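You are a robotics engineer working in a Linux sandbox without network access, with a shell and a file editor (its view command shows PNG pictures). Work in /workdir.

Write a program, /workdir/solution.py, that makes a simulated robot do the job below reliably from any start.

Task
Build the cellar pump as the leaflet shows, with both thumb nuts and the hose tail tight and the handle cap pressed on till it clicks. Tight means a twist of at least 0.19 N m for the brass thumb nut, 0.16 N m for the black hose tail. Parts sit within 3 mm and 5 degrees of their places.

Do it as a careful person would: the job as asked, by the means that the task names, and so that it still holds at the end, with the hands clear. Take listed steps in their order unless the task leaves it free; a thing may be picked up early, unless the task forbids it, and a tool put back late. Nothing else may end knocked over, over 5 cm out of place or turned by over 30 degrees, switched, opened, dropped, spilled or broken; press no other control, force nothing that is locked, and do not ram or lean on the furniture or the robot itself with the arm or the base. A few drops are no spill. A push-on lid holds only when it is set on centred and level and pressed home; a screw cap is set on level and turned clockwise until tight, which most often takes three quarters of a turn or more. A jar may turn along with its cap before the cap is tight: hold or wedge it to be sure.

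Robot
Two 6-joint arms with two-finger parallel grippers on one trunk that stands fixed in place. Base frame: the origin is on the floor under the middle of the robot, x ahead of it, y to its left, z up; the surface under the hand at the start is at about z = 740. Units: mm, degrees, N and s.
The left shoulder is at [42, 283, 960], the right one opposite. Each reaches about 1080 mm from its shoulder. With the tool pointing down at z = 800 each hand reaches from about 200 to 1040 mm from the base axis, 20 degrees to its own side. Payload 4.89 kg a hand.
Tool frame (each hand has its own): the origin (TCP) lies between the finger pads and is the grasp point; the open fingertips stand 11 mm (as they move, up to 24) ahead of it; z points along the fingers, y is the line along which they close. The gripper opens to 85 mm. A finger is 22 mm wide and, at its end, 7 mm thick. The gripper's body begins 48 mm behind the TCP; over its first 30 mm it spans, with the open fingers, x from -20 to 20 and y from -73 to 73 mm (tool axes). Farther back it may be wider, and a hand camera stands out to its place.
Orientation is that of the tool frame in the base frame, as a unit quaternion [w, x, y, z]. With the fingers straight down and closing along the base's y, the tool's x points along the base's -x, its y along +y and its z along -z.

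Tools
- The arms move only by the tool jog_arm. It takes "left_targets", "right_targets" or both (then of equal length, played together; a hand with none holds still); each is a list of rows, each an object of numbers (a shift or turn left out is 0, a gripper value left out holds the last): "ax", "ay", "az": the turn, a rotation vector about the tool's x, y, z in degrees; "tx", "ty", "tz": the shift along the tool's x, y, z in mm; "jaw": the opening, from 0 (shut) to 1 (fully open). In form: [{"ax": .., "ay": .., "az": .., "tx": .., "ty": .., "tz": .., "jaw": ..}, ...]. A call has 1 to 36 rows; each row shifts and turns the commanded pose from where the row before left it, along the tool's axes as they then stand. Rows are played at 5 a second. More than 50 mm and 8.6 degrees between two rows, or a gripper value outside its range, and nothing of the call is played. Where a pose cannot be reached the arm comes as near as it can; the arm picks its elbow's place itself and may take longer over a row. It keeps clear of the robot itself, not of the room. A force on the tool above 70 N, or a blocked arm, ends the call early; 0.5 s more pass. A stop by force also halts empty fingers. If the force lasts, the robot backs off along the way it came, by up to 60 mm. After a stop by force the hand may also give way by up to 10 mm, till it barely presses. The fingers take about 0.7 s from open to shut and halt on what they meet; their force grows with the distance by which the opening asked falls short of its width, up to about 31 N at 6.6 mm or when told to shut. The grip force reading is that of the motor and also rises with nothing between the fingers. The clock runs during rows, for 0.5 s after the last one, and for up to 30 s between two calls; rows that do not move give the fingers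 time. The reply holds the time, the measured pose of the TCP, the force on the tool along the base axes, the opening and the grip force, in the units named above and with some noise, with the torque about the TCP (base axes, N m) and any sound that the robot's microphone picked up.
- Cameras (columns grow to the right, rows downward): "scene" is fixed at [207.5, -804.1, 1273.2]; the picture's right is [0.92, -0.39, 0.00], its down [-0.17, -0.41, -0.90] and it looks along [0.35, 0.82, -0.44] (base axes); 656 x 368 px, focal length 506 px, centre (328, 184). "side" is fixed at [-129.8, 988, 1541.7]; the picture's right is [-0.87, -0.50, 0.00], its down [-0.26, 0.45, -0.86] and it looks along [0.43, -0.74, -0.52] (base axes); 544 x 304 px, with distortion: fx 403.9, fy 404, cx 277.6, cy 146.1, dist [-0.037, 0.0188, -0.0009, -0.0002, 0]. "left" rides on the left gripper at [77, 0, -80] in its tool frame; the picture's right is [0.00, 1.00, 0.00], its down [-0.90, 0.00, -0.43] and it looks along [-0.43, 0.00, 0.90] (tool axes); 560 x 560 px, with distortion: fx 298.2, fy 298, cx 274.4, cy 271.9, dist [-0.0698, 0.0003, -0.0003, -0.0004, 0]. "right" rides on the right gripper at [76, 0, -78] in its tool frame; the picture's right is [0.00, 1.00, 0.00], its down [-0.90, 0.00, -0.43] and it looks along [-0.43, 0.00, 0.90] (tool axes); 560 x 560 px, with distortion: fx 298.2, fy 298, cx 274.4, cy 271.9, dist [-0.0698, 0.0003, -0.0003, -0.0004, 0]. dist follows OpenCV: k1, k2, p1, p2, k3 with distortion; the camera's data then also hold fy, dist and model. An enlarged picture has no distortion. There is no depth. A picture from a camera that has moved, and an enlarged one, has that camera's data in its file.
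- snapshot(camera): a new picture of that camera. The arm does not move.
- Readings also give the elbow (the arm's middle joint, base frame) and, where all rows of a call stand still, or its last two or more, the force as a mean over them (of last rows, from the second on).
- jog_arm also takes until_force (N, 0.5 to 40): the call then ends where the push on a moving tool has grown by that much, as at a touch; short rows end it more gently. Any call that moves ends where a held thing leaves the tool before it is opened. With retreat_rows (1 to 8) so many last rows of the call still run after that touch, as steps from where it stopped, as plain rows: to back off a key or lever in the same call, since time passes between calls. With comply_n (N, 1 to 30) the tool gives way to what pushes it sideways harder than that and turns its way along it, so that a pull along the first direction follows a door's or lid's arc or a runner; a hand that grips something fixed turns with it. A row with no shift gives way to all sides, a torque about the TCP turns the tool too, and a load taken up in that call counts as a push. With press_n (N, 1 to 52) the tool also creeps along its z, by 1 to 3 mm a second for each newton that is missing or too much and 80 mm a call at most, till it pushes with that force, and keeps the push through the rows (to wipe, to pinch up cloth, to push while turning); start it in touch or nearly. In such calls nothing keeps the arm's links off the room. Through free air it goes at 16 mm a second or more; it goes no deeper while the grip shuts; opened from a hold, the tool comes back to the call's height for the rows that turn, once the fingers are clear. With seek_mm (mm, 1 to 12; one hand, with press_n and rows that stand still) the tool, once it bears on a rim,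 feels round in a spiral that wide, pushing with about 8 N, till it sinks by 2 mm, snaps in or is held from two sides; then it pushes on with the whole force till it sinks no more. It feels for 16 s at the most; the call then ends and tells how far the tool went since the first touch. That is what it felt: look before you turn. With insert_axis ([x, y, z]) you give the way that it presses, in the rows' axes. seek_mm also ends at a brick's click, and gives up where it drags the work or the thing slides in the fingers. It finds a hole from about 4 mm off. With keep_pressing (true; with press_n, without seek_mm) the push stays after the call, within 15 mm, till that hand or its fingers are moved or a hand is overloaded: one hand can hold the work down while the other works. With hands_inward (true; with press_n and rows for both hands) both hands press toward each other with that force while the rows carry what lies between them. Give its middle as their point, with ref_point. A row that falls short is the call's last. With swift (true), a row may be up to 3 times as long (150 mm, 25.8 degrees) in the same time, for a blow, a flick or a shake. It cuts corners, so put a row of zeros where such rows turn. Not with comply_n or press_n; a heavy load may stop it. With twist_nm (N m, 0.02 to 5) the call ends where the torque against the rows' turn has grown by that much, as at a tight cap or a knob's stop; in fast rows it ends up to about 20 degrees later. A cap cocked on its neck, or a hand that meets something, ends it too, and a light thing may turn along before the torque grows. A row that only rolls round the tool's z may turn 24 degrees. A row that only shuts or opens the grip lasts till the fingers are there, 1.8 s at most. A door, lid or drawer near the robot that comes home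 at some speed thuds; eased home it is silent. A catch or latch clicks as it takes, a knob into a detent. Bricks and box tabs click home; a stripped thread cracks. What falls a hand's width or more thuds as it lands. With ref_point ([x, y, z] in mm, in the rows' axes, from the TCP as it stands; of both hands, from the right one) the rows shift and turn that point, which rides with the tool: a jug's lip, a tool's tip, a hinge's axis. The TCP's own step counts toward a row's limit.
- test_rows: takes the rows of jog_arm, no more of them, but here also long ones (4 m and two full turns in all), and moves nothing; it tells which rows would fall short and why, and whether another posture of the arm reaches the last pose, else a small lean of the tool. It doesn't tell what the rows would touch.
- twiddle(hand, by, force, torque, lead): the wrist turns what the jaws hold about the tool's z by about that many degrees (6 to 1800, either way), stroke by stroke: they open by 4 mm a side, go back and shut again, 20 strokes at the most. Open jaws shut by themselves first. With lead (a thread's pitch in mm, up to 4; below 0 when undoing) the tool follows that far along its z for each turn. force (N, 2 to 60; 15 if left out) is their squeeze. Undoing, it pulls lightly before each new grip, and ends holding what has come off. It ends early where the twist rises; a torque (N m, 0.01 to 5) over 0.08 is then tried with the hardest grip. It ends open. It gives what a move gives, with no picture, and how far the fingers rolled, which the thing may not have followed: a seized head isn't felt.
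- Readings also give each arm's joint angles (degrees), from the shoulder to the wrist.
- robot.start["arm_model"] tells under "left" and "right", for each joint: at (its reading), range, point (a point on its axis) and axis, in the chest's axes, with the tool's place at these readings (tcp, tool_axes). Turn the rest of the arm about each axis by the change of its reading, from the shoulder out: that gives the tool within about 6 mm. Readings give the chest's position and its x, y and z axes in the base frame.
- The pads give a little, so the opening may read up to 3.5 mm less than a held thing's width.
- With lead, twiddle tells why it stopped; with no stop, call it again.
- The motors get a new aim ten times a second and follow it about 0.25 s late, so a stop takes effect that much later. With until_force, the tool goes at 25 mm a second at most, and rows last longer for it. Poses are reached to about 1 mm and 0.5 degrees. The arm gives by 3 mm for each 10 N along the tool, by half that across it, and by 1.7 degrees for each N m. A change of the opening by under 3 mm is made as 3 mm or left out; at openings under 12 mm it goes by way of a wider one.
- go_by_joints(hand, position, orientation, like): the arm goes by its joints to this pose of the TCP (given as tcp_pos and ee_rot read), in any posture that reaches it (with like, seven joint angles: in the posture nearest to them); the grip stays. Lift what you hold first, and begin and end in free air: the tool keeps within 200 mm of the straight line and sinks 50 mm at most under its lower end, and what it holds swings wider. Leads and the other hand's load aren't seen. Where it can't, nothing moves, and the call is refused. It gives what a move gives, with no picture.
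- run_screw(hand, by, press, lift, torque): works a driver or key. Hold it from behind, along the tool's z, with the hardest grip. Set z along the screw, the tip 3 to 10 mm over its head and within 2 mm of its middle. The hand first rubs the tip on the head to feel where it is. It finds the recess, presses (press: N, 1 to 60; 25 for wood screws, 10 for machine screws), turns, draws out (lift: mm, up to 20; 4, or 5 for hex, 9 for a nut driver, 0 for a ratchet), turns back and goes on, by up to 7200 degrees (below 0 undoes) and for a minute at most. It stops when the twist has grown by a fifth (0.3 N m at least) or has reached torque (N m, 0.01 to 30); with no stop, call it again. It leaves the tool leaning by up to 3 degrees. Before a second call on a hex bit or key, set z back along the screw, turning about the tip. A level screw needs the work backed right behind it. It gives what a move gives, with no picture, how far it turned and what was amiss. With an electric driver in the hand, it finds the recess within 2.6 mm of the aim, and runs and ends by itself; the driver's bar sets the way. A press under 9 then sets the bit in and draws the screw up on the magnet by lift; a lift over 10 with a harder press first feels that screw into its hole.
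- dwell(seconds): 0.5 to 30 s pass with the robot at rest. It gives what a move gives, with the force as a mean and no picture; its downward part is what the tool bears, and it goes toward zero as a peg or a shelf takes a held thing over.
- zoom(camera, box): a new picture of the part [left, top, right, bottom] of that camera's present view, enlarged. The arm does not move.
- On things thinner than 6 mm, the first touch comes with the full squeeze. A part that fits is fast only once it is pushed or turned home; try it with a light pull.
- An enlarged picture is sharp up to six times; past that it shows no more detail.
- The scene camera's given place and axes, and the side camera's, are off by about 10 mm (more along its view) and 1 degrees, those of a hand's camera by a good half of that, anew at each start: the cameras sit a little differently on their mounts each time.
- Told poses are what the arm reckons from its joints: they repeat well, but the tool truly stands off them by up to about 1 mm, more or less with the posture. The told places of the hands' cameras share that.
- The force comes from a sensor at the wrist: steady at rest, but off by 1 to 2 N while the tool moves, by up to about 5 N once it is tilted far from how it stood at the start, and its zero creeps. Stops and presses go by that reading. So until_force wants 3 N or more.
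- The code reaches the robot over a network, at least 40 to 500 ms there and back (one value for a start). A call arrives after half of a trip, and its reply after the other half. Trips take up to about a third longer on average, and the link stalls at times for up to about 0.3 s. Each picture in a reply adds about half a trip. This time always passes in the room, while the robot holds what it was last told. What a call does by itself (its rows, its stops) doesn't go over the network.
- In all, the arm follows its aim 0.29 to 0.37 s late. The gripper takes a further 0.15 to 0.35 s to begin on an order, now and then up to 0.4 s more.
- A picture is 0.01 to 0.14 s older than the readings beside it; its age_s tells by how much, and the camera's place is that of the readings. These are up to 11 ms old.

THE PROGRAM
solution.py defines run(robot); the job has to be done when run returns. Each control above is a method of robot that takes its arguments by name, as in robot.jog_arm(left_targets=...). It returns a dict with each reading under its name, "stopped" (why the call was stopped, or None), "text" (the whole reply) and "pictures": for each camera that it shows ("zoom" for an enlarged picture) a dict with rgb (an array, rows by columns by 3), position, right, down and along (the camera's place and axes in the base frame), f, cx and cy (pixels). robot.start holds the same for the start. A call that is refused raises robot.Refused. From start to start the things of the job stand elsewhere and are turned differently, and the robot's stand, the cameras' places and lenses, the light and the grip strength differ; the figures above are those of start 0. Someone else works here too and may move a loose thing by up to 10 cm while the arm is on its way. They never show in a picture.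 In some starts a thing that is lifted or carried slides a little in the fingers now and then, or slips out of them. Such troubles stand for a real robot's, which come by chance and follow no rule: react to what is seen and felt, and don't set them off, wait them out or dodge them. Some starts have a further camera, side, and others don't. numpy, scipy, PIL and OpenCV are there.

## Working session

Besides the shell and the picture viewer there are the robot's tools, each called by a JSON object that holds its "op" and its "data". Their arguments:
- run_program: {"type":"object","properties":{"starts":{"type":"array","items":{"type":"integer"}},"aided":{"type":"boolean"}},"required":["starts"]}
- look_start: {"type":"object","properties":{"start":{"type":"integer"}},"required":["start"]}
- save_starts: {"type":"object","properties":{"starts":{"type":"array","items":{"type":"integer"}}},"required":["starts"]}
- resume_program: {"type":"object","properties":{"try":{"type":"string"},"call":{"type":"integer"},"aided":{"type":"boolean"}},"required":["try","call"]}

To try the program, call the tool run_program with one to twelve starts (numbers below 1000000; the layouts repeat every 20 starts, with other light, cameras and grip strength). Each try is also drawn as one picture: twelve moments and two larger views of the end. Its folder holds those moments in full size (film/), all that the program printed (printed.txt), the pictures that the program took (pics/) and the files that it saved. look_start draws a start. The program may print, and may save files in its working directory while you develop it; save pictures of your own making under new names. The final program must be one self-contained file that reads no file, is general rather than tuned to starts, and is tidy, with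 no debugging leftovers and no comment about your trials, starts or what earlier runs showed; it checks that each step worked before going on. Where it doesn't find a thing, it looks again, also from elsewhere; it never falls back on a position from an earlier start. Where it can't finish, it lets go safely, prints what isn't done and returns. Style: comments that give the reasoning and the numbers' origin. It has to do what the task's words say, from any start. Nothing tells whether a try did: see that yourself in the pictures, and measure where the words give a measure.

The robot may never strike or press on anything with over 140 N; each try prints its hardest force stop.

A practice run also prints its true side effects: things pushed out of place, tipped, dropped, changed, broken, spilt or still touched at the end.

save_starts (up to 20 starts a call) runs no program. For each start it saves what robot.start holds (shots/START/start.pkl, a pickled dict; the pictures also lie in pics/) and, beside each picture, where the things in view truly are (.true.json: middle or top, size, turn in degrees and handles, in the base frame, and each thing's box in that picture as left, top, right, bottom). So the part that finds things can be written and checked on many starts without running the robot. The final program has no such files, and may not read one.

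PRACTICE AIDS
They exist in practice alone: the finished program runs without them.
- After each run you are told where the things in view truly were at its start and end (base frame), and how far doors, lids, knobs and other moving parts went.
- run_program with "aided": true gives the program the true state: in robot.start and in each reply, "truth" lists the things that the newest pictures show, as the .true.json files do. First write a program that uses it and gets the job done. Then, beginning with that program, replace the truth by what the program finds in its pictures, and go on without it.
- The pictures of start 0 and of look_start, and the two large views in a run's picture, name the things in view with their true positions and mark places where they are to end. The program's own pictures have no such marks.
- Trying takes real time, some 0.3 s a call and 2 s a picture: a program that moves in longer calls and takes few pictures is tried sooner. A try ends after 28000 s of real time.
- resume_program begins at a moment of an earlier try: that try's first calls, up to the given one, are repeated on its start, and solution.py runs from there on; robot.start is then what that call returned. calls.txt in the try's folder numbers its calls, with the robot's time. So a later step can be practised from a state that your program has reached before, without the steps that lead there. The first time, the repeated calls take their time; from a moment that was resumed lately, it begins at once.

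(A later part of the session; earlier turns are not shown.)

```bash
cd /workdir; cat dev/p2_parts.py; cat dev/devlib.py; cat /tmp/t1.py; cat dev/y_nutx.py; cat dev/harness.py; cat dev/build.py
```

```text
# ------------------------------------------------------------------ the kit
# Sizes were measured on enlarged pictures of the parts. A part's frame has its origin in the
# middle of its underside and z up its axis. On the built pump x runs along the two studs and
# -y points along the foot's arrow, where the leaflet has the outlet and the motor's label.

STUD, OUTLET = 66.0, 68.0  # the studs' and the outlet's distance from the pump's axis
BOARD = 12.0  # the work board's thickness
ON_BUSH = 57.6  # the TCP's height over the foot's underside when the shut fingertips touch its bush
ARROW = np.array([0.0, -35.0, 9.7])  # the yellow arrow on the foot
TABLE = 740.0  # about the height of the bench top, as the task gives it


class Part:
    def __init__(self, name, solids, colour, area, period=None, share=0.8):
        """area: the square mm that it covers from above, and share: how much of it has its colour.
        period: the turn (degrees) after which it looks the same; None if it is round."""
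        self.name, self.solids, self.colour, self.period = name, solids, colour, period
        self.area, self.share = area, share
        self.skin = skin(solids, 4.0)
        self.few = self.skin[::len(self.skin) // 60 + 1]
        self.height = float(self.skin[:, 2].max())
        self.middle = np.array([0.0, 0.0, self.height / 2])
        self.radius = float(norm(self.skin - self.middle, axis=1).max())

    def flipped(self, T):
        return T @ about(self.middle, turn(y=180))

    def alike(self, T, like):
        """Of the poses in which it looks as at T, the nearest to another."""
        if self in REVERSIBLE and T[:3, 2] @ like[:3, 2] < 0:
            T = self.flipped(T)
        spin = heading((inv(T) @ swing(like[:3, 2], T[:3, 2]) @ like)[:3, 0])
        return T @ turn(z=spin - wrap(spin, self.period) if self.period else spin)

    def apart(self, a, b):
        """The mm and the degrees between two of its poses."""
        return norm(place(a, self.middle) - place(b, self.middle)), norm(rotvec(inv(b) @ self.alike(a, b)))


FOOT = Part('pump foot', [
    Prism([(82.7, -21.2), (82.7, 21.2), (30.5, 49.3), (-30.5, 49.3),
           (-82.7, 21.2), (-82.7, -21.2), (-30.5, -49.3), (30.5, -49.3)], 0, 9.1),
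    Lathe([(24.3, 9.7), (24.3, 11.8), (22.4, 13.8)]),
    Lathe([(7, 13.8), (7, 33.8)], [(3.1, 13.8), (3.1, 32.3), (4.55, 33.8)]),
    *[tube(9, 0, 9.7, 29.4, x) for x in (-STUD, STUD)],
    *[Lathe([(3, 29.4), (3, 77), (2.2, 78)], at=shift(x)) for x in (-STUD, STUD)]], 'black', 12000, 180)
STRAINER = Part('strainer ring', [
    Lathe([(29, 0), (29, 19.8)], [(26.1, 0), (24.9, 1.2), (24.9, 18.6), (26.1, 19.8)])], 'steel', 700, share=0.5)
CASING = Part('casing', [
    Lathe([(35.9, 0), (35.9, 24)], [(10.9, 0), (10.9, 2.9), (26.9, 2.9), (26.9, 22.6), (27.9, 24)]),
    Lathe([(15, 0), (15, 44)], [(6.55, 0), (6.55, 42), (8.6, 44)], shift(y=-OUTLET)),
    box(-11.8, 11.8, -58, -34, 1, 20, (1, 3)),
    *[tube(12, 3.55, 0, 23.8, x) for x in (-STUD, STUD)],
    *[box(35 * s, 58 * s, -8.9, 8.9, 0, 23.8, (0, 2)) for s in (-1, 1)]], 'yellow', 6000, 360)
SHAFT = Part('shaft', [Lathe([(2.2, 0), (3, 0.8), (3, 65.2), (2.2, 66)])], 'white', 100, share=0.4)
IMPELLER = Part('impeller', [
    Lathe([(23.4, 0), (23.4, 2.4), (9.9, 2.4), (9.9, 16), (9.9, 43)], [(3.35, 0), (3.35, 43)])], 'red', 1700, share=0.45)
SEAL = Part('sealing ring', [
    Lathe([(25.2, 0), (26.5, 4.9), (29.5, 4.9), (29.5, 8)], [(21.9, 0), (21.9, 8)])], 'blue', 1200)
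# The soft seal lifts only when squeezed to 47 mm or less; it then narrows, but grows no longer.
# The fingers end about 1 mm short of the opening that is asked.
SEAL_SQUEEZE = 40.0
SQUEEZED_SEAL = Part(SEAL.name, [Placed(SEAL.solids, np.diag([1, (SEAL_SQUEEZE + 1) / 59, 1, 1]))], 'blue', 850)
MOTOR = Part('motor', [
    Lathe([(33.9, 0), (33.9, 5.9), (27.9, 5.9), (27.9, 79), (27.1, 80), (24.9, 80), (24.9, 86.4), (23.3, 88)]),
    *[tube(12, 3.7, 0, 5.9, x) for x in (-STUD, STUD)],
    *[box(33 * s, 58 * s, -8.8, 8.8, 0, 5.9, (0, 2)) for s in (-1, 1)]], 'black', 5000, 180, 0.6)
NUT = Part('thumb nut', [
    Lathe([(8, 0), (8, 5), (12.8, 5), (12.8, 16)], [(3.3, 0), (3.3, 16)])], 'brass', 480)
POPPET = Part('valve poppet', [
    Lathe([(4.75, 0), (5.95, 1.2), (5.95, 12), (10.5, 12), (10.5, 14.9), (9.9, 15.5), (5, 15.5), (5, 27.8), (3.8, 29)])],
    'green', 340)
TAIL = Part('hose tail', [
    Lathe([(19.6, 0), (19.6, 21), (15, 21), (9.35, 31), (9.35, 34), (10.95, 34), (9.35, 42),
           (10.95, 42), (9.35, 50), (10.95, 50), (9.35, 59)],
          [(17, 0), (15.5, 2), (15.5, 18), (6.9, 26), (6.9, 59)], dull=(25, 55))], 'black', 1500)
CAP = Part('handle cap', [
    Lathe([(29, 0), (29, 11), (24, 16)]), rod((-12.8, 0, 38.2), (12.8, 0, 38.2), 4),
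    *[rod((19 * s, 0, 16), (19 * s, 0, 32.3), 4) for s in (-1, 1)],
    *[rod((19 * s, 0, 32.3), (12.8 * s, 0, 38.2), 4) for s in (-1, 1)]], 'yellow', 2600, 180)

REVERSIBLE = (STRAINER, SHAFT)  # the same either way up

# Where a part that lies is taken across its axis: the height of the fingers' middle on it, its width
# there, and how far their tips pass its axis. The first leave its upper end free for the other hand.
CROSS_GRIPS = {TAIL: [(10, 38.5, 10), (19, 38.5, 10)], POPPET: [(-2, 11.8, 6), (-4.5, 11.8, 6), (6, 21, 6), (13.4, 21, 6)],
               SHAFT: [(16, 6, 2.5), (33, 6, 2.5)], IMPELLER: [(1, 46.8, 10)], STRAINER: [(-4, 58, 10), (10, 58, 10)],
               NUT: [(-7, 16, 7), (10, 25.6, 7)], MOTOR: [(26, 55.8, 10)], CAP: [(0, 58, 10)]}

# What is glued to the work board, in the frame of the foot that stands in its nest: the board,
# the nest's four strips, the shaft's block, the low block beside it and the seal's two rails.
SHAFT_HOME = shift(150, -65)
SHAFT_BLOCK = box(134, 166, -81, -49, 0, 26)
FIXTURES = [box(-350, 350, -120, 200, -BOARD, 0),
            *[box(-20, 20, 50 * s, 59 * s, 0, 7) for s in (-1, 1)],
            *[box(82 * s, 91 * s, -20, 20, 0, 7) for s in (-1, 1)],
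            SHAFT_BLOCK, box(197, 227, -80, -50, 0, 10),
            *[box(-150 + 13 * s, -150 + 22 * s, 99, 167, 0, 9) for s in (-1, 1)]]


def ground(points, blocks):
    """The height of the bench, or of the highest of these blocks, under each point."""
    return np.max([np.where(block.distance(points * [1, 1, 0] + UP * block.high) < 0.01, block.high, -BOARD)
                   for block in blocks], axis=0)


# The bench top, and the room that is left to the leaflet's stand and the wall behind the board.
BENCH = [box(-1200, 1200, -600, 700, -100, -BOARD),
         Prism([(212, -BOARD), (700, -BOARD), (700, 270), (418, 270)], -270, 270,
               turn(z=90) @ turn(x=90)),
         box(-1200, 1200, 420, 700, -BOARD, 400)]


def tip_depth(gap):
    """How far the fingertips stand ahead of the TCP: they swing on links 57 mm long."""
    return float(np.sqrt(57.15 ** 2 - (gap / 2 - 5.2) ** 2) - 32.5)


@lru_cache(maxsize=None)
def fingers(gap):
    """The palm and the fingers in the tool frame, at an opening of so many whole mm."""
    tip, half = tip_depth(gap), gap / 2
    knuckle = (61 + 14 * (gap / 85) ** 0.7, -65 - 0.3 * gap)
    links = [(half + 1, tip - 38), (5, -80), (knuckle[0], knuckle[1] - 7), (knuckle[0], knuckle[1] + 6),
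             (half + 32, tip - 45), (half + 13, tip - 38)]
    solids = [box(-19, 19, -24, 24, -105, -49)]
    for s in (-1, 1):
        solids += [box(-11, 11, s * half, s * (half + 7), tip - 38, tip),
                   box(-8, 8, s * (half + 7), s * (half + 13), tip - 38, tip - 6),
                   Prism(links, -17, 17, turn(z=90 * s) @ turn(x=90))]
    return solids


# The gripper's base, the camera with its bracket, and the box on the side opposite.
WRIST = [tube(38, 0, -160, -103), box(62, 99, -15, 15, -120, -84), box(38, 62, -6, 6, -130, -104),
         box(-54, -29, -22, 22, -123, -85)]


@lru_cache(maxsize=None)
def gripper_skin(gap):
    return skin(fingers(gap) + WRIST, 5.0)
# dev only: load the program's parts and helpers for drawing
import pickle,sys,glob,time
sys.path.insert(0,'/workdir/dev')
from mont import mont
for f in ['/workdir/dev/head.py']+sorted(glob.glob('/workdir/dev/p[0-9]*.py')): exec(compile(open(f).read(),f,'exec'))
np.set_printoptions(precision=2,suppress=True,linewidth=170)
def load(f): return pickle.load(open(f,'rb'))
def draw(v,items,gamma=0.7,screens=()):
    a=(255*(v.rgb[:,:,::-1]/255.)**gamma).astype(np.uint8)
    for k,(solids,T) in enumerate(items):
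        p,t=v.seen_edges(solids,T,max(.4,6/v.scale(T[:3,3])),screens)
        for u in v.pixels(place(T,p)): cv2.circle(a,(int(round(u[0]*4)),int(round(u[1]*4))),3,[(255,0,255),(0,255,0),(0,0,255)][k%3],-1,cv2.LINE_AA,2)
    return a
def tape(run):
    out=[]
    with open(sorted(glob.glob(f'/workdir/runs/{run}*/tape.pkl'),key=len)[0],'rb') as f:
        while True:
            try: out.append(pickle.load(f))
            except EOFError: return out
def pic(t,n):
    p=dict(list(t[n][2]['pictures'].values())[0]); p['rgb']=cv2.imdecode(p['rgb'],1); return p
def bgr(t,n,g=0.75):
    a=(255*(pic(t,n)['rgb'][:,:,::-1]/255.)**g).astype(np.uint8); cv2.putText(a,str(n),(5,25),0,.8,(0,0,255),2); return a
def toolof(r,side):
    w,*v=r[side+'_ee_rot']; T=shift(*r[side+'_tcp_pos']); T[:3,:3]=Rotation.from_quat([*v,w]).as_matrix(); return T
def offline(args,hook=None):
    """replay a tape offline with the current code: offline(['replay','008','100'])"""
    import build
    g={'__name__':'sol'}; exec(compile(build.dev(args),'sol','exec'),g)
    if hook: hook(g)
    try: g['run'](None)
    except g['_End'] as e: print('END',e)
    return g
def jobat(run,label):
    """the job as it stood at a checkpoint"""
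    t=tape(run); st=load(glob.glob(f'/workdir/runs/{run}*/ck_{label}.pkl')[0])
    class R: pass
    r=R(); r.start=dict(t[0][2]); r.start['pictures']={k:{**p,'rgb':cv2.imdecode(p['rgb'],1)} for k,p in r.start['pictures'].items()}
    job=Job(r); vars(job).update(st['job'])
    for p,(d,k) in zip(job.pieces,st['pieces']): vars(p).update(d); p.hand=None if k is None else job.hands[k]
    for h,d in zip(job.hands,st['hands']): vars(h).update(d)
    return job,t
def log(*a): print(*a)
def checkpoint(*a): pass
NAMES={'strainer ring':'slotted strainer ring','casing':'yellow pump casing','shaft':'white ceramic shaft','impeller':'red impeller','sealing ring':'blue sealing ring','motor':'pump motor','thumb nut':'brass thumb nut','valve poppet':'green valve poppet','hose tail':'black hose tail','handle cap':'yellow handle cap'}
def things(r):
    t=r['truth']; return t['things'] if isinstance(t,dict) else t
def robot_of(t):
    class R: pass
    r=R(); r.start=dict(t[0][2]); r.start['pictures']={c:{**p,'rgb':cv2.imdecode(p['rgb'],1)} for c,p in r.start['pictures'].items()}; return r
def states(run):
    out={}
    with open(sorted(glob.glob(f'/workdir/runs/{run}*/states.pkl'),key=len)[0],'rb') as f:
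        while True:
            try: s=pickle.load(f); out[s['n']]=s
            except EOFError: return out
class Case:
    """a run's tape with the job's state at each picture"""
    def __init__(s,run): s.t=tape(run); s.st=states(run); s.job=Job(robot_of(s.t))
    def at(s,n):
        import copy
        st=copy.deepcopy(s.st[n]); job=s.job; vars(job).update(st['job'])
        for p,(d,k) in zip(job.pieces,st['pieces']): vars(p).update(d); p.hand=None if k is None else job.hands[k]
        for h,d in zip(job.hands,st['hands']): vars(h).update(d)
        hand=job.hands[s.t[n][1]['camera']=='left']
        return job,hand,View(pic(s.t,n),hand.correction)
exec(open('/workdir/dev/devlib.py').read())
c=Case('023_start36'); t=c.t
sk=[]
for n in (41,42,43,44):
    job,hand,v=c.at(n); sk.append(Sketch(v,hand))
tail=job.steps[10]; true=np.array([596,-459,757.])
s=sk[0]; print('area',s.area('black',true,20+TAIL.radius/2), TAIL.share*TAIL.area/4, 'shrink',s.shrink)
spot=place(job.foot,(400,-120,15))
res=best_first([s.slide(TAIL,T,20) for T in job.resting(TAIL,spot,False)])
for m,T in res[:8]: print(round(float(m),3),place(T,TAIL.middle),round(angle(T[:3,2],UP)),round(heading(T[:3,2])),s.coloured(TAIL,T).item())
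for m,T in res[:3]: print(job.judge(tail,T,sk)[0])
spots = place(job.foot, [(x, y, 15) for x in range(-600, 601, 40) for y in range(-400, 201, 40)])
for T in search(TAIL,sk,spots[distance(job.others(tail), spots) > TAIL.radius - 40],lambda sp:job.resting(TAIL,sp,False)): print('search',place(T,TAIL.middle),[round(float(x.slide(TAIL,T,2)[0]),3) for x in sk])
u=s.pixels(true).astype(int); sl=np.s_[u[1]-50:u[1]+50,u[0]-50:u[0]+50]
a=draw(s.view,[(TAIL.solids,res[0][1])]); U=s.view.pixels(true).astype(int)
mont([a[U[1]-70:U[1]+70,U[0]-70:U[0]+70],(s.smooth[sl][...,::-1]*255).astype(np.uint8),np.dstack([s.mask('black')[sl]*255]*3).astype(np.uint8),np.dstack([np.clip(s.maps.max(0)[sl]*400,0,255)]*3).astype(np.uint8)],4,size=420)
print(s.hsv[u[1],u[0]-12])
# DEV: nut torque experiments
def nutyaw(r, hand):
    th = r['truth']; th = th['things'] if isinstance(th, dict) else th
    nuts = [x for x in th if 'nut' in x['name']]
    x = min(nuts, key=lambda x: norm(np.array(x['centre']) - hand.tool[:3, 3]))
    f = [x['yaw'] for x in th if x['name'] == 'pump foot']
    return x['yaw'], f, x['centre'][2]
def run(robot):
    job = Job(robot); restore(job)
    piece = job.steps[7]; hand = job.hands[1]
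    s = Screwing(hand, piece, job.broadside(piece)); s.base[:2] = hand.aim[:2, 3]; s.felt = True; job.follow_thread(s); s.zero = 0.0
    def note(*a):
        r = robot.last
        print(*a, 'yaw', round(posture(hand.tool)[5], 1), 'nut', nutyaw(r, hand), 'tq', hand.torque[2], 'F', hand.force, 'gap', hand.gap, 'z', hand.tool[2, 3], r['stopped'])
    def attempt(f):
        try: f()
        except (Trouble, robot.Refused) as e: print('TROUBLE', e)
    for k in range(2):
        s.spin(3); note('brisk')
    def push():
        s.play(s.new_grip(hand.aim) + [STILL]); s.play(hand.rows_through([s.pose(k / 6) for k in (1, 2, 3)])); note('mid')
        for k in range(5):
            hand.jog([{'tz': 1.5}, STILL]); note('push')
        hand.jaws(s.width + 6, s.pose(0.5))
    attempt(push)
    def saw(higher, first, steps):
        hand.jaws(s.width + 6, s.pose(first, higher)); hand.jaws(0); note('saw grip', higher)
        for k in range(steps):
            hand.jog([{'az': 2.0}]); note('saw')
    attempt(lambda: saw(0, 0.3, 16))
    def deep():
        hand.jaws(s.width + 6, s.pose(0.5)); hand.feel(5, (s.pose(0.5, -4.5), 1.5)); note('deep')
        saw(-4.5, 0.3, 16)
        hand.jaws(s.width + 6, s.pose(0.5))
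    attempt(deep)
    def twiddle(by, torque):
        hand.jaws(s.width + 6, s.pose(0.5)); note('before')
        r = robot.twiddle(hand='left', by=by, force=60, torque=torque, lead=1.0); hand.read(r); hand.aim = hand.tool; note('twiddle', by, torque)
    attempt(lambda: twiddle(30, 0.19))
    attempt(lambda: twiddle(30, 0.3))


# ==== DEV HARNESS (not part of the final program)
import pickle as _pk, os as _os, time as _time
np.set_printoptions(precision=2, suppress=True, linewidth=170)
def _pack(r):
    r=dict(r); r['pictures']={k:{**p,'rgb':cv2.imencode('.png',np.ascontiguousarray(p['rgb']),[cv2.IMWRITE_PNG_COMPRESSION,1])[1]} for k,p in r.get('pictures',{}).items()}; return r
def _unpack(r):
    r=dict(r); r['pictures']={k:{**p,'rgb':cv2.imdecode(p['rgb'],1)} for k,p in r.get('pictures',{}).items()}; return r
def _tape(path,most=10**9):
    out=[]
    with open(path,'rb') as f:
        while len(out)<most:
            try: out.append(_pk.load(f))
            except EOFError: break
    return out
class _End(BaseException): pass
class _Rec:
    def __init__(s, robot, replay=None, upto=0, state=None):
        s.robot=robot; s.n=0; s.t=0; s.upto=upto; s.tape=_tape(replay) if replay and upto else None; s.state=state
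        s.Refused=robot.Refused if robot else type('Refused',(Exception,),{})
        s.start=_unpack(_tape(replay,1)[0][2]) if replay else robot.start
        s.f=open('tape.pkl','wb') if robot else None; s.last=s.start; s.log('start',{},s.start)
        if state:
            s.n=state['n']
            for _ in range(s.n): s.log('skip',{},{})
    def log(s,name,kw,r):
        if s.f: _pk.dump((name,kw,_pack(r)),s.f); s.f.flush()
    def __getattr__(s,name):
        def call(**kw):
            s.n+=1
            if s.tape and s.n<=s.upto:
                if s.n>=len(s.tape): raise _End('end of tape')
                n2,kw2,r=s.tape[s.n]; r=_unpack(r); kw=kw2
                if n2!=name: raise _End(f'replay diverged at {s.n}: {name} vs {n2}')
                if 'refused' in r: raise s.Refused(r['refused'])
            elif s.robot is None: raise _End('end of replay')
            else:
                try: r=getattr(s.robot,name)(**kw)
                except s.Refused as e:
                    s.log(name,kw,{'refused':str(e)}); log(name,'REFUSED',e); raise
            if name=='zoom' and s.f and _JOB:
                with open('states.pkl','ab') as f: _pk.dump(_state(_JOB),f)
            s.log(name,kw,r); s.last=r; s.t=r.get('t',s.t)
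            extra=[l for l in r['text'].split('\n') if not l.startswith(('t:','left','right','chest','taken','truth')) and 'of its own' not in l and 'changed by as much as was asked' not in l]
            if extra: log('       ~',name,' | '.join(extra)[:400])
            return r
        return call
_R=None
_print=print
_LOG=None
def log(*a):
    global _LOG
    if _R and _R.tape and _R.robot and _R.n<_R.upto: return
    if _R and _R.robot and not _LOG: _LOG=open('log.txt','w')
    _print(f'#{_R.n} {_R.t:.0f}s' if _R else '',*[round(float(x),2) if isinstance(x,(float,np.floating)) else x for x in a],flush=True,file=_LOG)
def print(*a):
    log('PRINT',*a)
    if _LOG: _print(*a,flush=True)
def _plain(o): return {k:v for k,v in vars(o).items() if k in KEEP}
KEEP=('tool','aim','joints','gap','squeeze','force','torque','correction','clicked','grasp','rest','span','last_seen','misses','mark','laid_out_n','fitted','done','foot')
def _state(job,label=None): return dict(n=_R.n,label=label,job=_plain(job),hands=[_plain(h) for h in job.hands],pieces=[(_plain(p),job.hands.index(p.hand) if p.hand else None) for p in job.pieces])
_JOB=None; _init=Bench.__init__
def _init2(s,robot):
    global _JOB; _init(s,robot); _JOB=s
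Bench.__init__=_init2
def checkpoint(job,label):
    st=_state(job,label)
    if _R.robot: _pk.dump(st,open(f'ck_{label}.pkl','wb'))
    log('#### checkpoint',label,'cpu',_time.process_time(),'real',round(_time.time()-_T0))
def restore(job):
    st=_R.state
    if not st: return None
    vars(job).update(st['job'])
    for p,(d,k) in zip(job.pieces,st['pieces']): vars(p).update(d); p.hand=None if k is None else job.hands[k]
    for h,d in zip(job.hands,st['hands']): vars(h).update(d)
    return st['label']
_run=run; _T0=_time.time()
def run(robot):
    global _R
    _R=_Rec(robot,REPLAY,UPTO,_pk.load(open(STATE,'rb')) if STATE else None); t0=_time.process_time()
    try: _run(_R)
    finally: print('sim',round(_R.t),'cpu',round(_time.process_time()-t0),'calls',_R.n)
"""build.py : dev solution.py with the harness; build.py resume RUN LABEL : from a checkpoint; build.py replay RUN UPTO [CKRUN LABEL]; build.py final : the clean program"""
import sys,glob,re,os,pickle
def source(extra=True):
    fs=['/workdir/dev/head.py']+sorted(glob.glob('/workdir/dev/p[0-9]*.py'))+(sorted(glob.glob('/workdir/dev/y_*.py')) if extra else [])
    return '\n\n\n'.join(open(f).read().strip('\n') for f in fs)+'\n'
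def rundir(r): return sorted(glob.glob(f'/workdir/runs/{r}*'),key=len)[0]
def dev(a):
    tape=state=None; upto=0
    if a: tape=rundir(a[1])+'/tape.pkl'
    if a and a[0]=='resume': state=rundir(a[1])+f'/ck_{a[2]}.pkl'
    if a and a[0]=='replay':
        upto=int(a[2])
        if len(a)>3: state=rundir(a[3])+f'/ck_{a[4]}.pkl'
    if state and a[0]=='resume': print('resume at',os.path.basename(rundir(a[1])),'call',pickle.load(open(state,'rb'))['n'])
    return source()+f'\nREPLAY,UPTO,STATE={tape!r},{upto},{state!r}\n'+open('/workdir/dev/harness.py').read()
if __name__=='__main__':
    a=sys.argv[1:]
    if a==['final']:
        s=source(False); s=re.sub(r'^ *(log|checkpoint)\(.*\n','',s,flags=re.M)
    else: s=dev(a)
    compile(s,'solution.py','exec'); open('/workdir/solution.py','w').write(s); print(len(s.split('\n')),'lines')
```

```bash
cd /workdir; ls runs | tail -12; grep -nE "twiddle|before|brisk" runs/025*/log.txt runs/025*/printed.txt | cut -c1-420 | head -30
```

```text
021_start27
021_start28
022_start6
022_start7
022_start8
022_start9
023_start30
023_start32
023_start36
023_start39
024_start39
025_start39
runs/025_start39/log.txt:8:#244 593s PRINT brisk yaw 51.6 nut (-100.0, [-90.0], 823.0) tq 0.02 F [-0.1 -0.7  0. ] gap 26.0 z 843.7 None
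runs/025_start39/log.txt:10:#245 602s PRINT brisk yaw 51.7 nut (164.0, [-90.0], 823.0) tq 0.14 F [ 3.3 -0.2 -0.1] gap 25.6 z 843.3 None
runs/025_start39/log.txt:52:#293 657s PRINT before yaw 89.6 nut (152.0, [-90.0], 823.0) tq -0.01 F [ 0.1 -0.1 -0.8] gap 31.2 z 843.5 None
runs/025_start39/log.txt:53:#294 673s        ~ twiddle fingers rolled: 1.0 | strokes: 2 | stopped: the twist at the wrist rose to the torque asked for
runs/025_start39/log.txt:54:#294 673s PRINT twiddle 30 0.19 yaw 75.8 nut (152.0, [-90.0], 823.0) tq -0.01 F [ 0.2 -0.4 -1. ] gap 39.6 z 843.8 the twist at the wrist rose to the torque asked for
runs/025_start39/log.txt:55:#295 675s PRINT before yaw 90.3 nut (152.0, [-90.0], 823.0) tq 0.0 F [-0.1 -0.6 -0.8] gap 31.6 z 844.0 None
runs/025_start39/log.txt:56:#296 681s        ~ twiddle fingers rolled: 30.0 | strokes: 1
runs/025_start39/log.txt:57:#296 681s PRINT twiddle 30 0.3 yaw 60.4 nut (151.0, [-90.0], 823.0) tq -0.02 F [ 0.3 -0.2 -0.9] gap 39.2 z 844.0 None
runs/025_start39/printed.txt:1:brisk yaw 51.6 nut (-100.0, [-90.0], 823.0) tq 0.02 F [-0.1 -0.7  0. ] gap 26.0 z 843.7 None
runs/025_start39/printed.txt:2:brisk yaw 51.7 nut (164.0, [-90.0], 823.0) tq 0.14 F [ 3.3 -0.2 -0.1] gap 25.6 z 843.3 None
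runs/025_start39/printed.txt:44:before yaw 89.6 nut (152.0, [-90.0], 823.0) tq -0.01 F [ 0.1 -0.1 -0.8] gap 31.2 z 843.5 None
runs/025_start39/printed.txt:45:twiddle 30 0.19 yaw 75.8 nut (152.0, [-90.0], 823.0) tq -0.01 F [ 0.2 -0.4 -1. ] gap 39.6 z 843.8 the twist at the wrist rose to the torque asked for
runs/025_start39/printed.txt:46:before yaw 90.3 nut (152.0, [-90.0], 823.0) tq 0.0 F [-0.1 -0.6 -0.8] gap 31.6 z 844.0 None
runs/025_start39/printed.txt:47:twiddle 30 0.3 yaw 60.4 nut (151.0, [-90.0], 823.0) tq -0.02 F [ 0.3 -0.2 -0.9] gap 39.2 z 844.0 None
```

```bash
cd /workdir; for r in 023_start30 023_start32 023_start36; do echo == $r; grep -E "spun|bears|stroke|checkpoint (6|7|8|10)" runs/$r/log.txt | cut -c1-130 | awk '/checkpoint 6/{p=1} p' | head -60; done
```

```text
== 023_start30
#163 440s #### checkpoint 6 cpu 63.22 real 801
#181 484s   spun [610.3 -60.4 849.2] [0.3 0.5 0. ] -0.02 26.0
#182 493s   spun [610.4 -60.5 847.6] [-2.3  2.5  1.2] 0.01 25.2
#183 501s   spun [610.6 -60.3 847.7] [ 0.2 -0.6  0.1] 0.0 26.0
#184 510s   spun [610.6 -60.5 847.5] [-0.3  0.4 -0.1] -0.01 25.6
#186 520s   spun [610.5 -60.4 846.4] [0.  0.1 0.3] -0.01 25.6
#187 528s   spun [610.2 -60.7 845.9] [-0.1 -0.1  0.1] 0.0 25.6
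#188 536s   spun [610.3 -60.6 845. ] [-0.4  0.6  0.5] -0.01 25.2
#189 544s   spun [610.2 -60.6 844.4] [-0.1  0.2  0.3] -0.03 26.0
#191 549s   spun [610.2 -60.9 843.3] [-2.3 -1.2  0.4] 0.02 25.2
#193 559s   spun [610.5 -60.6 843.2] [-0.2  0.1  0.6] -0.03 26.0
#194 567s   spun [610.4 -60.8 843.3] [-2.9  1.3  1.4] 0.0 25.6
#195 575s   spun [610.5 -60.5 843.7] [0.1 0.2 0.1] 0.0 25.6
#196 584s   spun [610.6 -60.5 843.1] [-0.8  0.6  1.6] 0.01 25.6
#198 588s   bears 4.5 0.21 [0.  0.4 0.3]
#199 590s   bears 9.0 0.15 [-0.3  0.3  1.1]
#200 591s   bears 13.5 0.08 [-0.2  0.5  1.2]
#201 594s   bears 18.0 0.01 [0.9 0.7 0.2]
#202 595s   bears 22.5 -0.02 [0.7 0.4 0.3]
#203 597s   bears 27.0 0.14 [0.  0.2 0.2]
#204 598s   bears 31.5 0.22 [ 0.4 -1.  -0.2]
#205 600s   bears 36.0 0.2 [-0.7  0.7  0.3]
#206 601s   bears 40.5 0.15 [0.  0.3 0.8]
#207 604s   bears 45.0 0.09 [-0.2 -0.7  2.5]
#208 612s   spun [610.5 -60.  843.4] [0.9 0.5 1.1] 0.12 26.0
#210 617s   bears 4.5 0.23 [-0.9 -0.3  0.6]
#211 618s   bears 9.0 0.19 [-0.5  0.1  0.5]
#212 620s   bears 13.5 0.23 [-0.4  0.2  0.6]
#213 621s   bears 18.0 0.14 [0.3 0.3 0.4]
#214 624s   bears 22.5 0.02 [0.2 0.2 1. ]
#215 625s   bears 27.0 -0.06 [ 0.2  0.5 -0.6]
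#216 627s   bears 31.5 0.1 [-0.7 -0.1  0.5]
#217 628s   bears 36.0 0.22 [0.1 0.3 0.4]
#218 630s   bears 40.5 0.22 [ 0.6 -0.4  0.4]
#219 631s   bears 45.0 0.17 [-0.1  0.   1. ]
#220 639s   spun [610.3 -60.5 844.3] [0.3 0.3 0.8] 0.17 26.0
#222 645s   bears 4.5 0.08 [-0.3  0.7  5.4]
#223 646s   bears 9.0 0.21 [-0.2  0.1  3.3]
#224 648s   bears 13.5 0.19 [ 2.4 -1.4  2.2]
#225 650s   bears 18.0 0.2 [ 0.6 -0.2  4.1]
#226 651s   bears 22.5 0.11 [ 0.4 -0.1  1. ]
#227 653s   bears 27.0 0.08 [0.4 0.3 0.5]
#228 654s   bears 31.5 0.02 [-2.9  0.6  0.4]
#229 656s   bears 36.0 0.04 [0.  0.2 0.6]
#230 657s   bears 40.5 0.17 [-0.4  0.5  3. ]
#231 659s   bears 45.0 0.2 [ 0.6 -0.3  0.3]
#232 667s   spun [610.3 -60.3 843.2] [ 0.1 -0.3  0.7] 0.24 25.6
#234 671s #### checkpoint 7 cpu 69.08 real 1578
#241 693s   spun [610.   71.5 844. ] [-0.2  0.6  0.9] 0.08 25.6
#243 697s   bears 4.5 0.18 [-0.9  0.2  1.1]
#244 699s   bears 9.0 0.17 [ 0.4 -0.4  0.9]
#245 700s   bears 13.5 0.14 [0.9 0.7 1.1]
#246 702s   bears 18.0 0.08 [ 1.1 -0.1  0.3]
#247 704s   bears 22.5 -0.03 [0.7 0.2 0.3]
#248 705s   bears 27.0 0.13 [0.7 0.1 0.4]
#249 707s   bears 31.5 0.24 [0.8 0.  0.6]
#250 708s   bears 36.0 0.21 [0.1 0.6 0.3]
#251 710s   bears 40.5 0.2 [0.7 0.7 0.3]
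#252 711s   bears 45.0 0.14 [ 1.1 -0.1  0.3]
#253 720s   spun [610.3  71.8 843.6] [0.1 0.  1.8] 0.14 26.0
== 023_start32
#225 516s #### checkpoint 6 cpu 70.49 real 938
#245 559s   spun [ 709.3 -110.4  849.5] [3.1 1.6 1.8] 0.02 26.0
#246 567s   spun [ 709.1 -110.7  848.4] [ 0.5 -0.6  0.2] 0.01 25.5
#247 575s   spun [ 708.7 -111.   848. ] [ 0.2 -0.4  0. ] 0.01 25.2
#248 584s   spun [ 708.8 -111.   847.5] [ 0.5 -0.4  0.6] 0.02 26.0
#250 593s   spun [ 709.  -110.8  846.1] [ 0.6 -0.6  0.3] 0.01 25.2
#251 601s   spun [ 709.1 -110.8  845.6] [ 0.6 -0.3 -0.1] 0.0 26.0
#252 609s   spun [ 708.9 -110.7  844.6] [ 0.5 -0.9  0.1] 0.03 25.5
#253 618s   spun [ 708.8 -110.9  844.1] [ 0.4  0.1 -0.3] 0.02 26.0
#255 622s   spun [ 708.8 -110.8  844. ] [ 0.3 -0.4 -0.4] -0.01 25.2
#257 630s   spun [ 708.7 -110.9  843.6] [ 0.4 -0.2 -0.8] -0.01 25.2
#258 638s   spun [ 708.5 -111.2  843.5] [-2.1 -3.   0.1] 0.08 26.0
#260 643s   bears 4.5 0.14 [-2.7 -2.8  0.9]
#261 645s   bears 9.0 0.1 [ 0.6 -0.4 -2.9]
#262 646s   bears 13.5 0.16 [ 0.1  0.1 -3. ]
#263 648s   bears 18.0 0.11 [-1.1 -0.7 -2.9]
#264 649s   bears 22.5 0.12 [-0.6 -0.4 -3.3]
#265 650s   bears 27.0 0.13 [-0.7 -0.3 -3.2]
#266 652s   bears 31.5 0.15 [-0.1 -0.4 -0.1]
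#267 653s   bears 36.0 0.16 [-2.3 -2.2 -0.4]
#268 654s   bears 40.5 0.15 [ 1.8 -3.  -0.4]
#269 655s   bears 45.0 0.2 [ 1.  -1.3  0. ]
#270 664s   spun [ 708.5 -110.6  844.2] [1.4 0.9 0.2] 0.29 26.0
#272 669s #### checkpoint 7 cpu 76.4 real 1351
#279 684s   spun [710.8  21.8 844. ] [3.1 1.5 0.3] 0.11 25.2
#281 693s   spun [710.   21.1 842.3] [ 2.6 -1.6 -0.1] 0.31 25.2
#283 697s #### checkpoint 6 cpu 78.09 real 1404
#333 798s   spun [641.6 -43.8 848.3] [-0.6 -0.7  2.7] 0.03 38.8
#334 806s   spun [641.4 -43.6 846.3] [ 0.  -0.7 -0.2] 0.03 40.0
#335 815s   spun [641.7 -43.7 844.2] [-0.3 -0.5  0.4] 0.06 38.8
#337 819s   spun [641.7 -43.8 844. ] [-0.5 -0.9  0.2] 0.03 40.0
#340 826s   stroke 0.16 done 76.82 now 0.05 [-0.3  0.2  0.1] 38.8 False
#342 833s   stroke 0.16 done 76.82 now 0.02 [-0.5 -1.4 -2.2] 40.0 False
#344 840s   stroke 0.16 done 77.03 now 0.05 [ 0.8 -2.4  5.5] 38.8 False
#346 848s   stroke 0.16 done 76.92 now 0.04 [ 0.3 -0.4  0. ] 40.0 False
#348 853s   stroke 0.16 done 17.65 now -0.15 [-0.2 -0.2  0.6] 38.8 True
#350 857s   bears 3.5 0.2 [-0.8 -0.6  0.5]
#351 858s   bears 7.0 0.24 [-0.8 -0.8  0. ]
#353 862s #### checkpoint 10 cpu 93.51 real 1789
== 023_start36
#173 469s #### checkpoint 6 cpu 88.09 real 809
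#192 514s   spun [ 709.1 -111.4  850.4] [-1.3  1.   0.6] 0.03 26.0
#193 522s   spun [ 709.6 -111.2  850. ] [-2.9  2.7  2.3] 0.01 25.5
#194 530s   spun [ 709.3 -111.2  849.1] [ 1.8  2.8 -0.1] 0.03 25.2
#195 539s   spun [ 709.5 -111.   848.2] [-0.7  0.4  0.7] 0.03 25.2
#197 548s   spun [ 709.4 -111.2  846.8] [1.2 3.9 0.5] 0.03 25.2
#198 556s   spun [ 709.5 -111.1  846.4] [-0.6  0.6  0.7] 0.03 25.2
#199 564s   spun [ 709.2 -111.2  845.3] [-1.   0.5  0.6] 0.0 26.0
#200 573s   spun [ 709.2 -111.1  844.6] [-1.   0.4  0.6] 0.0 25.5
#202 582s   spun [ 709.2 -111.1  844.4] [-0.7  0.8  0.4] 0.01 25.2
#203 591s   spun [ 709.  -110.9  844.2] [3.5 1.9 0.2] 0.05 26.0
#204 600s   spun [ 709.2 -111.   843.9] [-0.4  0.8  0.7] 0.18 26.0
#206 604s   bears 4.5 0.15 [-1.2  0.9  0.3]
#207 607s   bears 9.0 0.14 [-1.7  0.8  0.4]
#208 608s   bears 13.5 0.2 [ 2.1  3.5 -1.7]
#209 610s   bears 18.0 0.18 [-0.5  1.1  0.2]
#210 612s   bears 22.5 0.17 [-0.7  1.1  0.6]
#211 613s   bears 27.0 0.12 [-0.5  1.1  0.3]
#212 614s   bears 31.5 0.03 [-0.9  0.8  0.2]
#213 616s   bears 36.0 0.15 [0.2 0.7 0.4]
#214 619s   bears 40.5 0.15 [-0.4  1.1  0.6]
#215 620s   bears 45.0 0.2 [-0.8  0.8  2.4]
#216 628s   spun [ 709.2 -110.6  844.1] [-0.3  0.5  1.4] 0.38 25.5
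#218 633s #### checkpoint 7 cpu 93.36 real 1269
#225 654s   spun [710.2  21.4 845.6] [-1.   0.5  0.8] 0.14 25.5
#227 659s   bears 4.5 0.2 [-0.2  0.4  0.9]
#228 660s   bears 9.0 0.17 [0.6 0.9 0.4]
#229 662s   bears 13.5 0.18 [-0.5  0.8  1.2]
#230 663s   bears 18.0 0.12 [-1.   0.7  0.6]
#231 665s   bears 22.5 0.07 [-0.6  0.  -0.1]
#232 666s   bears 27.0 0.0 [-0.7  1.   0.3]
#233 668s   bears 31.5 0.14 [-0.5  1.2  0.7]
#234 670s   bears 36.0 0.21 [1.8 2.2 0.2]
#235 671s   bears 40.5 0.18 [2.3 1.  1. ]
#236 673s   bears 45.0 0.15 [1.8 1.4 1.4]
#237 681s   spun [709.7  20.7 846. ] [-0.7  0.6  0.8] 0.34 25.5
#239 685s #### checkpoint 6 cpu 94.61 real 1398
```

```bash
cd /workdir; ls runs/*/states.pkl | tr '\n' ' '; echo; cat dev/t_find.py; cat dev/sub.py; cat dev/t_lost.py; df -h /workdir | tail -1; du -sh runs
```

```text
runs/016_start0/states.pkl runs/016_start10/states.pkl runs/016_start19/states.pkl runs/016_start3/states.pkl runs/017_start0/states.pkl runs/017_start10/states.pkl runs/017_start19/states.pkl runs/017_start3/states.pkl runs/018_start1/states.pkl runs/018_start11/states.pkl runs/018_start13/states.pkl runs/018_start16/states.pkl runs/018_start19/states.pkl runs/018_start2/states.pkl runs/018_start3/states.pkl runs/018_start5/states.pkl runs/019_start1/states.pkl runs/019_start11/states.pkl runs/019_start16/states.pkl runs/019_start2/states.pkl runs/020_start1/states.pkl runs/020_start13/states.pkl runs/020_start16/states.pkl runs/020_start3/states.pkl runs/021_start24/states.pkl runs/021_start26/states.pkl runs/021_start27/states.pkl runs/021_start28/states.pkl runs/022_start6/states.pkl runs/022_start7/states.pkl runs/022_start8/states.pkl runs/022_start9/states.pkl runs/023_start30/states.pkl runs/023_start32/states.pkl runs/023_start36/states.pkl runs/023_start39/states.pkl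 runs/024_start39/states.pkl runs/025_start39/states.pkl 
"""overview and close looks of recorded runs with the present code: t_find.py RUN FIRST_OVERVIEW [close looks n:piece ...]"""
exec(open('/workdir/dev/devlib.py').read())
def log(*a): pass
def err(c,p,T,n=0):
    if T is None: return 'NONE'
    m=place(T,p.part.middle+[0,-23.5*(p.part is CASING),0]); th=[x for k in (n,0) for x in things(c.t[k][2]) if x['name']==NAMES[p.name]] if 'truth' in c.t[0][2] else []
    if not th: return str(m)
    x=min(th,key=lambda x:norm(x['centre']-m)); e=norm(x['centre']-m)
    return f"e{e:.0f}{'!!!' if e>8 else ''} t{angle(T[:3,2],UP):.0f}/{x['tilt']}"
c=Case(sys.argv[1]); n0=int(sys.argv[2])
if n0:
    sk=[]
    for n in range(n0,n0+4):
        job,hand,v=c.at(n); sk.append(Sketch(v,hand))
    out=[]
    for p in job.loose(): p.rest=p.last_seen=None
    for p in sorted(job.loose(),key=lambda p:-p.part.area):
        t0=time.process_time(); T=p.rest=job.find_again(p,sk,False); dt=time.process_time()-t0
        out.append(f"{p.name[:6]} {job.judge(p,T,sk)[0] if T is not None else 0:.2f} {err(c,p,T)} {dt:.0f}s")
    print(sys.argv[1],' | '.join(out),flush=True)
for a in sys.argv[3:]:
    n,k=map(int,a.split(':')); job,hand,v=c.at(n); p=job.pieces[k]; t0=time.process_time()
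    m,T=job.find(p,[Sketch(v,hand)],[place(p.rest,p.part.middle)],p.last_seen is not None,[p.rest])
    print('  ',n,p.name,round(m,2),err(c,p,T,n),place(inv(job.foot),T[:3,3]),round(time.process_time()-t0,1))
def sub(p,*pairs):
    p='/workdir/dev/'+p; s=open(p).read()
    for a,b in pairs:
        assert s.count(a)==1,(p,a,s.count(a)); s=s.replace(a,b)
    open(p,'w').write(s)
def between(p,a,b):
    s=open('/workdir/dev/'+p).read(); i=s.index(a); return s[i:s.index(b,i)]
exec(open('/workdir/dev/devlib.py').read())
_log=log
def log(*a):
    if 'measure' not in a[0]: _log(*a)
c=Case('021_start26')
def sks(ns):
    sk=[]
    for n in ns:
        job,hand,v=c.at(n); sk.append(Sketch(v,hand))
    return sk
first=sks((41,42,43,44)); job,_,_=c.at(47); job.laid_out={p:p.points() for p in job.standing()}; job.first_look=first
sk=sks((141,142,143,144)); m=job.steps[5]
job.overview=lambda *a:sk
t0=time.time(); job.look_round(m); print(time.time()-t0, place(m.rest,MOTOR.middle),heading(m.rest[:3,0]))
ims=[]
for s,b in zip(sk,first):
    f=s.news(b,[job.laid_out[m]]); ims.append((f.smooth[...,::-1]*255*(0.35+0.65*f.open[...,None])).astype(np.uint8))
mont(ims,4,size=400)
/dev/vda        252G  4.5G   77G   6% /
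3.0G	runs
```

```bash
cd /workdir; grep -nE "PRINT|find (hose|valve)|checkpoint" runs/023_start39/log.txt | cut -c1-200 | tail -40; echo; grep -nE "PRINT|find (hose|valve)|checkpoint" runs/023_start30/log.txt | cut -c1-200 | tail -24
```

```text
67:#44 71s   find hose tail 0.23 (array([-151.61,  128.9 ,   29.43]), 0)
120:#44 71s   find valve poppet 0.5 (array([ 199.51, -166.28,    2.49]), 0)
140:#59 130s #### checkpoint 0 cpu 42.82 real 204
166:#70 159s #### checkpoint 1 cpu 45.55 real 246
188:#87 189s #### checkpoint 2 cpu 48.75 real 294
208:#101 219s #### checkpoint 3 cpu 51.19 real 333
270:#163 343s #### checkpoint 4 cpu 58.79 real 518
296:#178 372s #### checkpoint 5 cpu 62.13 real 568
361:#210 474s #### checkpoint 6 cpu 67.25 real 854
572:#399 911s PRINT With the thumb nut: the thumb nut does not get tight.
733:#574 1259s PRINT With the thumb nut: the thumb nut does not get tight.
864:#716 1569s PRINT With the thumb nut: the thumb nut does not get tight.
986:#844 1849s #### checkpoint 7 cpu 78.78 real 5711
1145:#1009 2207s PRINT With the thumb nut: the thumb nut does not get tight.
1306:#1184 2570s PRINT With the thumb nut: the thumb nut does not get tight.
1456:#1340 2906s PRINT With the thumb nut: the thumb nut does not get tight.
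1592:#1477 3196s #### checkpoint 6 cpu 87.88 real 10857
1606:#1480 3203s   find valve poppet 0.57 (array([ 199.11, -165.26,    2.45]), 0)
1638:#1485 3214s PRINT With the valve poppet: the valve poppet is not seen in the fingers.
1706:#1497 3238s #### checkpoint 9 cpu 103.63 real 10930
1717:#1500 3246s   find hose tail 0.08 (array([-161.95,  191.2 ,   29.5 ]), 180)
1718:#1500 3246s PRINT With the hose tail: the hose tail is not where it was.
1745:#1506 3252s   find hose tail 0.17 (array([-94.46,   1.91,  89.51]), 180)
1762:#1506 3252s   find hose tail 0.49 (array([ 307.29, -140.84,   10.17]), 88)
1773:#1509 3266s   find hose tail 0.55 (array([ 307.74, -140.35,    9.43]), 88)
1785:#1511 3276s   find hose tail 0.59 (array([ 307.62, -140.35,    8.1 ]), 87)
1897:#1564 3409s #### checkpoint 10 cpu 134.14 real 11351
1926:#1578 3438s #### checkpoint 11 cpu 138.13 real 11414
1927:#1578 3438s PRINT The pump is built.
1928:#1579 3442s PRINT sim 3442 cpu 138 calls 1579

69:#44 83s   find hose tail 0.57 (array([ 157.79, -129.5 ,    9.83]), 87)
120:#44 83s   find valve poppet 0.27 (array([369.16, -43.06,  -1.49]), 90)
140:#57 145s #### checkpoint 0 cpu 41.59 real 214
166:#69 179s #### checkpoint 1 cpu 44.45 real 260
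188:#84 211s #### checkpoint 2 cpu 47.7 real 307
208:#96 242s #### checkpoint 3 cpu 50.16 real 347
231:#113 280s #### checkpoint 4 cpu 52.71 real 405
268:#130 318s #### checkpoint 5 cpu 57.93 real 464
333:#163 440s #### checkpoint 6 cpu 63.22 real 801
435:#234 671s #### checkpoint 7 cpu 69.08 real 1578
471:#267 750s #### checkpoint 6 cpu 70.39 real 1820
484:#270 757s   find valve poppet 0.46 (array([369.57, -42.63,  -1.52]), 90)
498:#272 764s   find valve poppet 0.61 (array([369.43, -42.79,  -2.71]), 90)
504:#277 779s PRINT With the valve poppet: the valve poppet cannot be handed over.
525:#282 794s   find valve poppet 0.49 (array([239.13,  60.38,   9.88]), 91)
539:#284 804s   find valve poppet 0.62 (array([239.24,  60.59,   8.91]), 90)
585:#308 852s #### checkpoint 9 cpu 87.13 real 1957
597:#311 864s   find hose tail 0.59 (array([ 154.08, -128.55,    8.34]), 87)
675:#357 999s #### checkpoint 10 cpu 99.0 real 2290
704:#374 1034s #### checkpoint 11 cpu 101.7 real 2355
705:#374 1034s PRINT The pump is built.
706:#375 1038s PRINT sim 1038 cpu 101 calls 375
```

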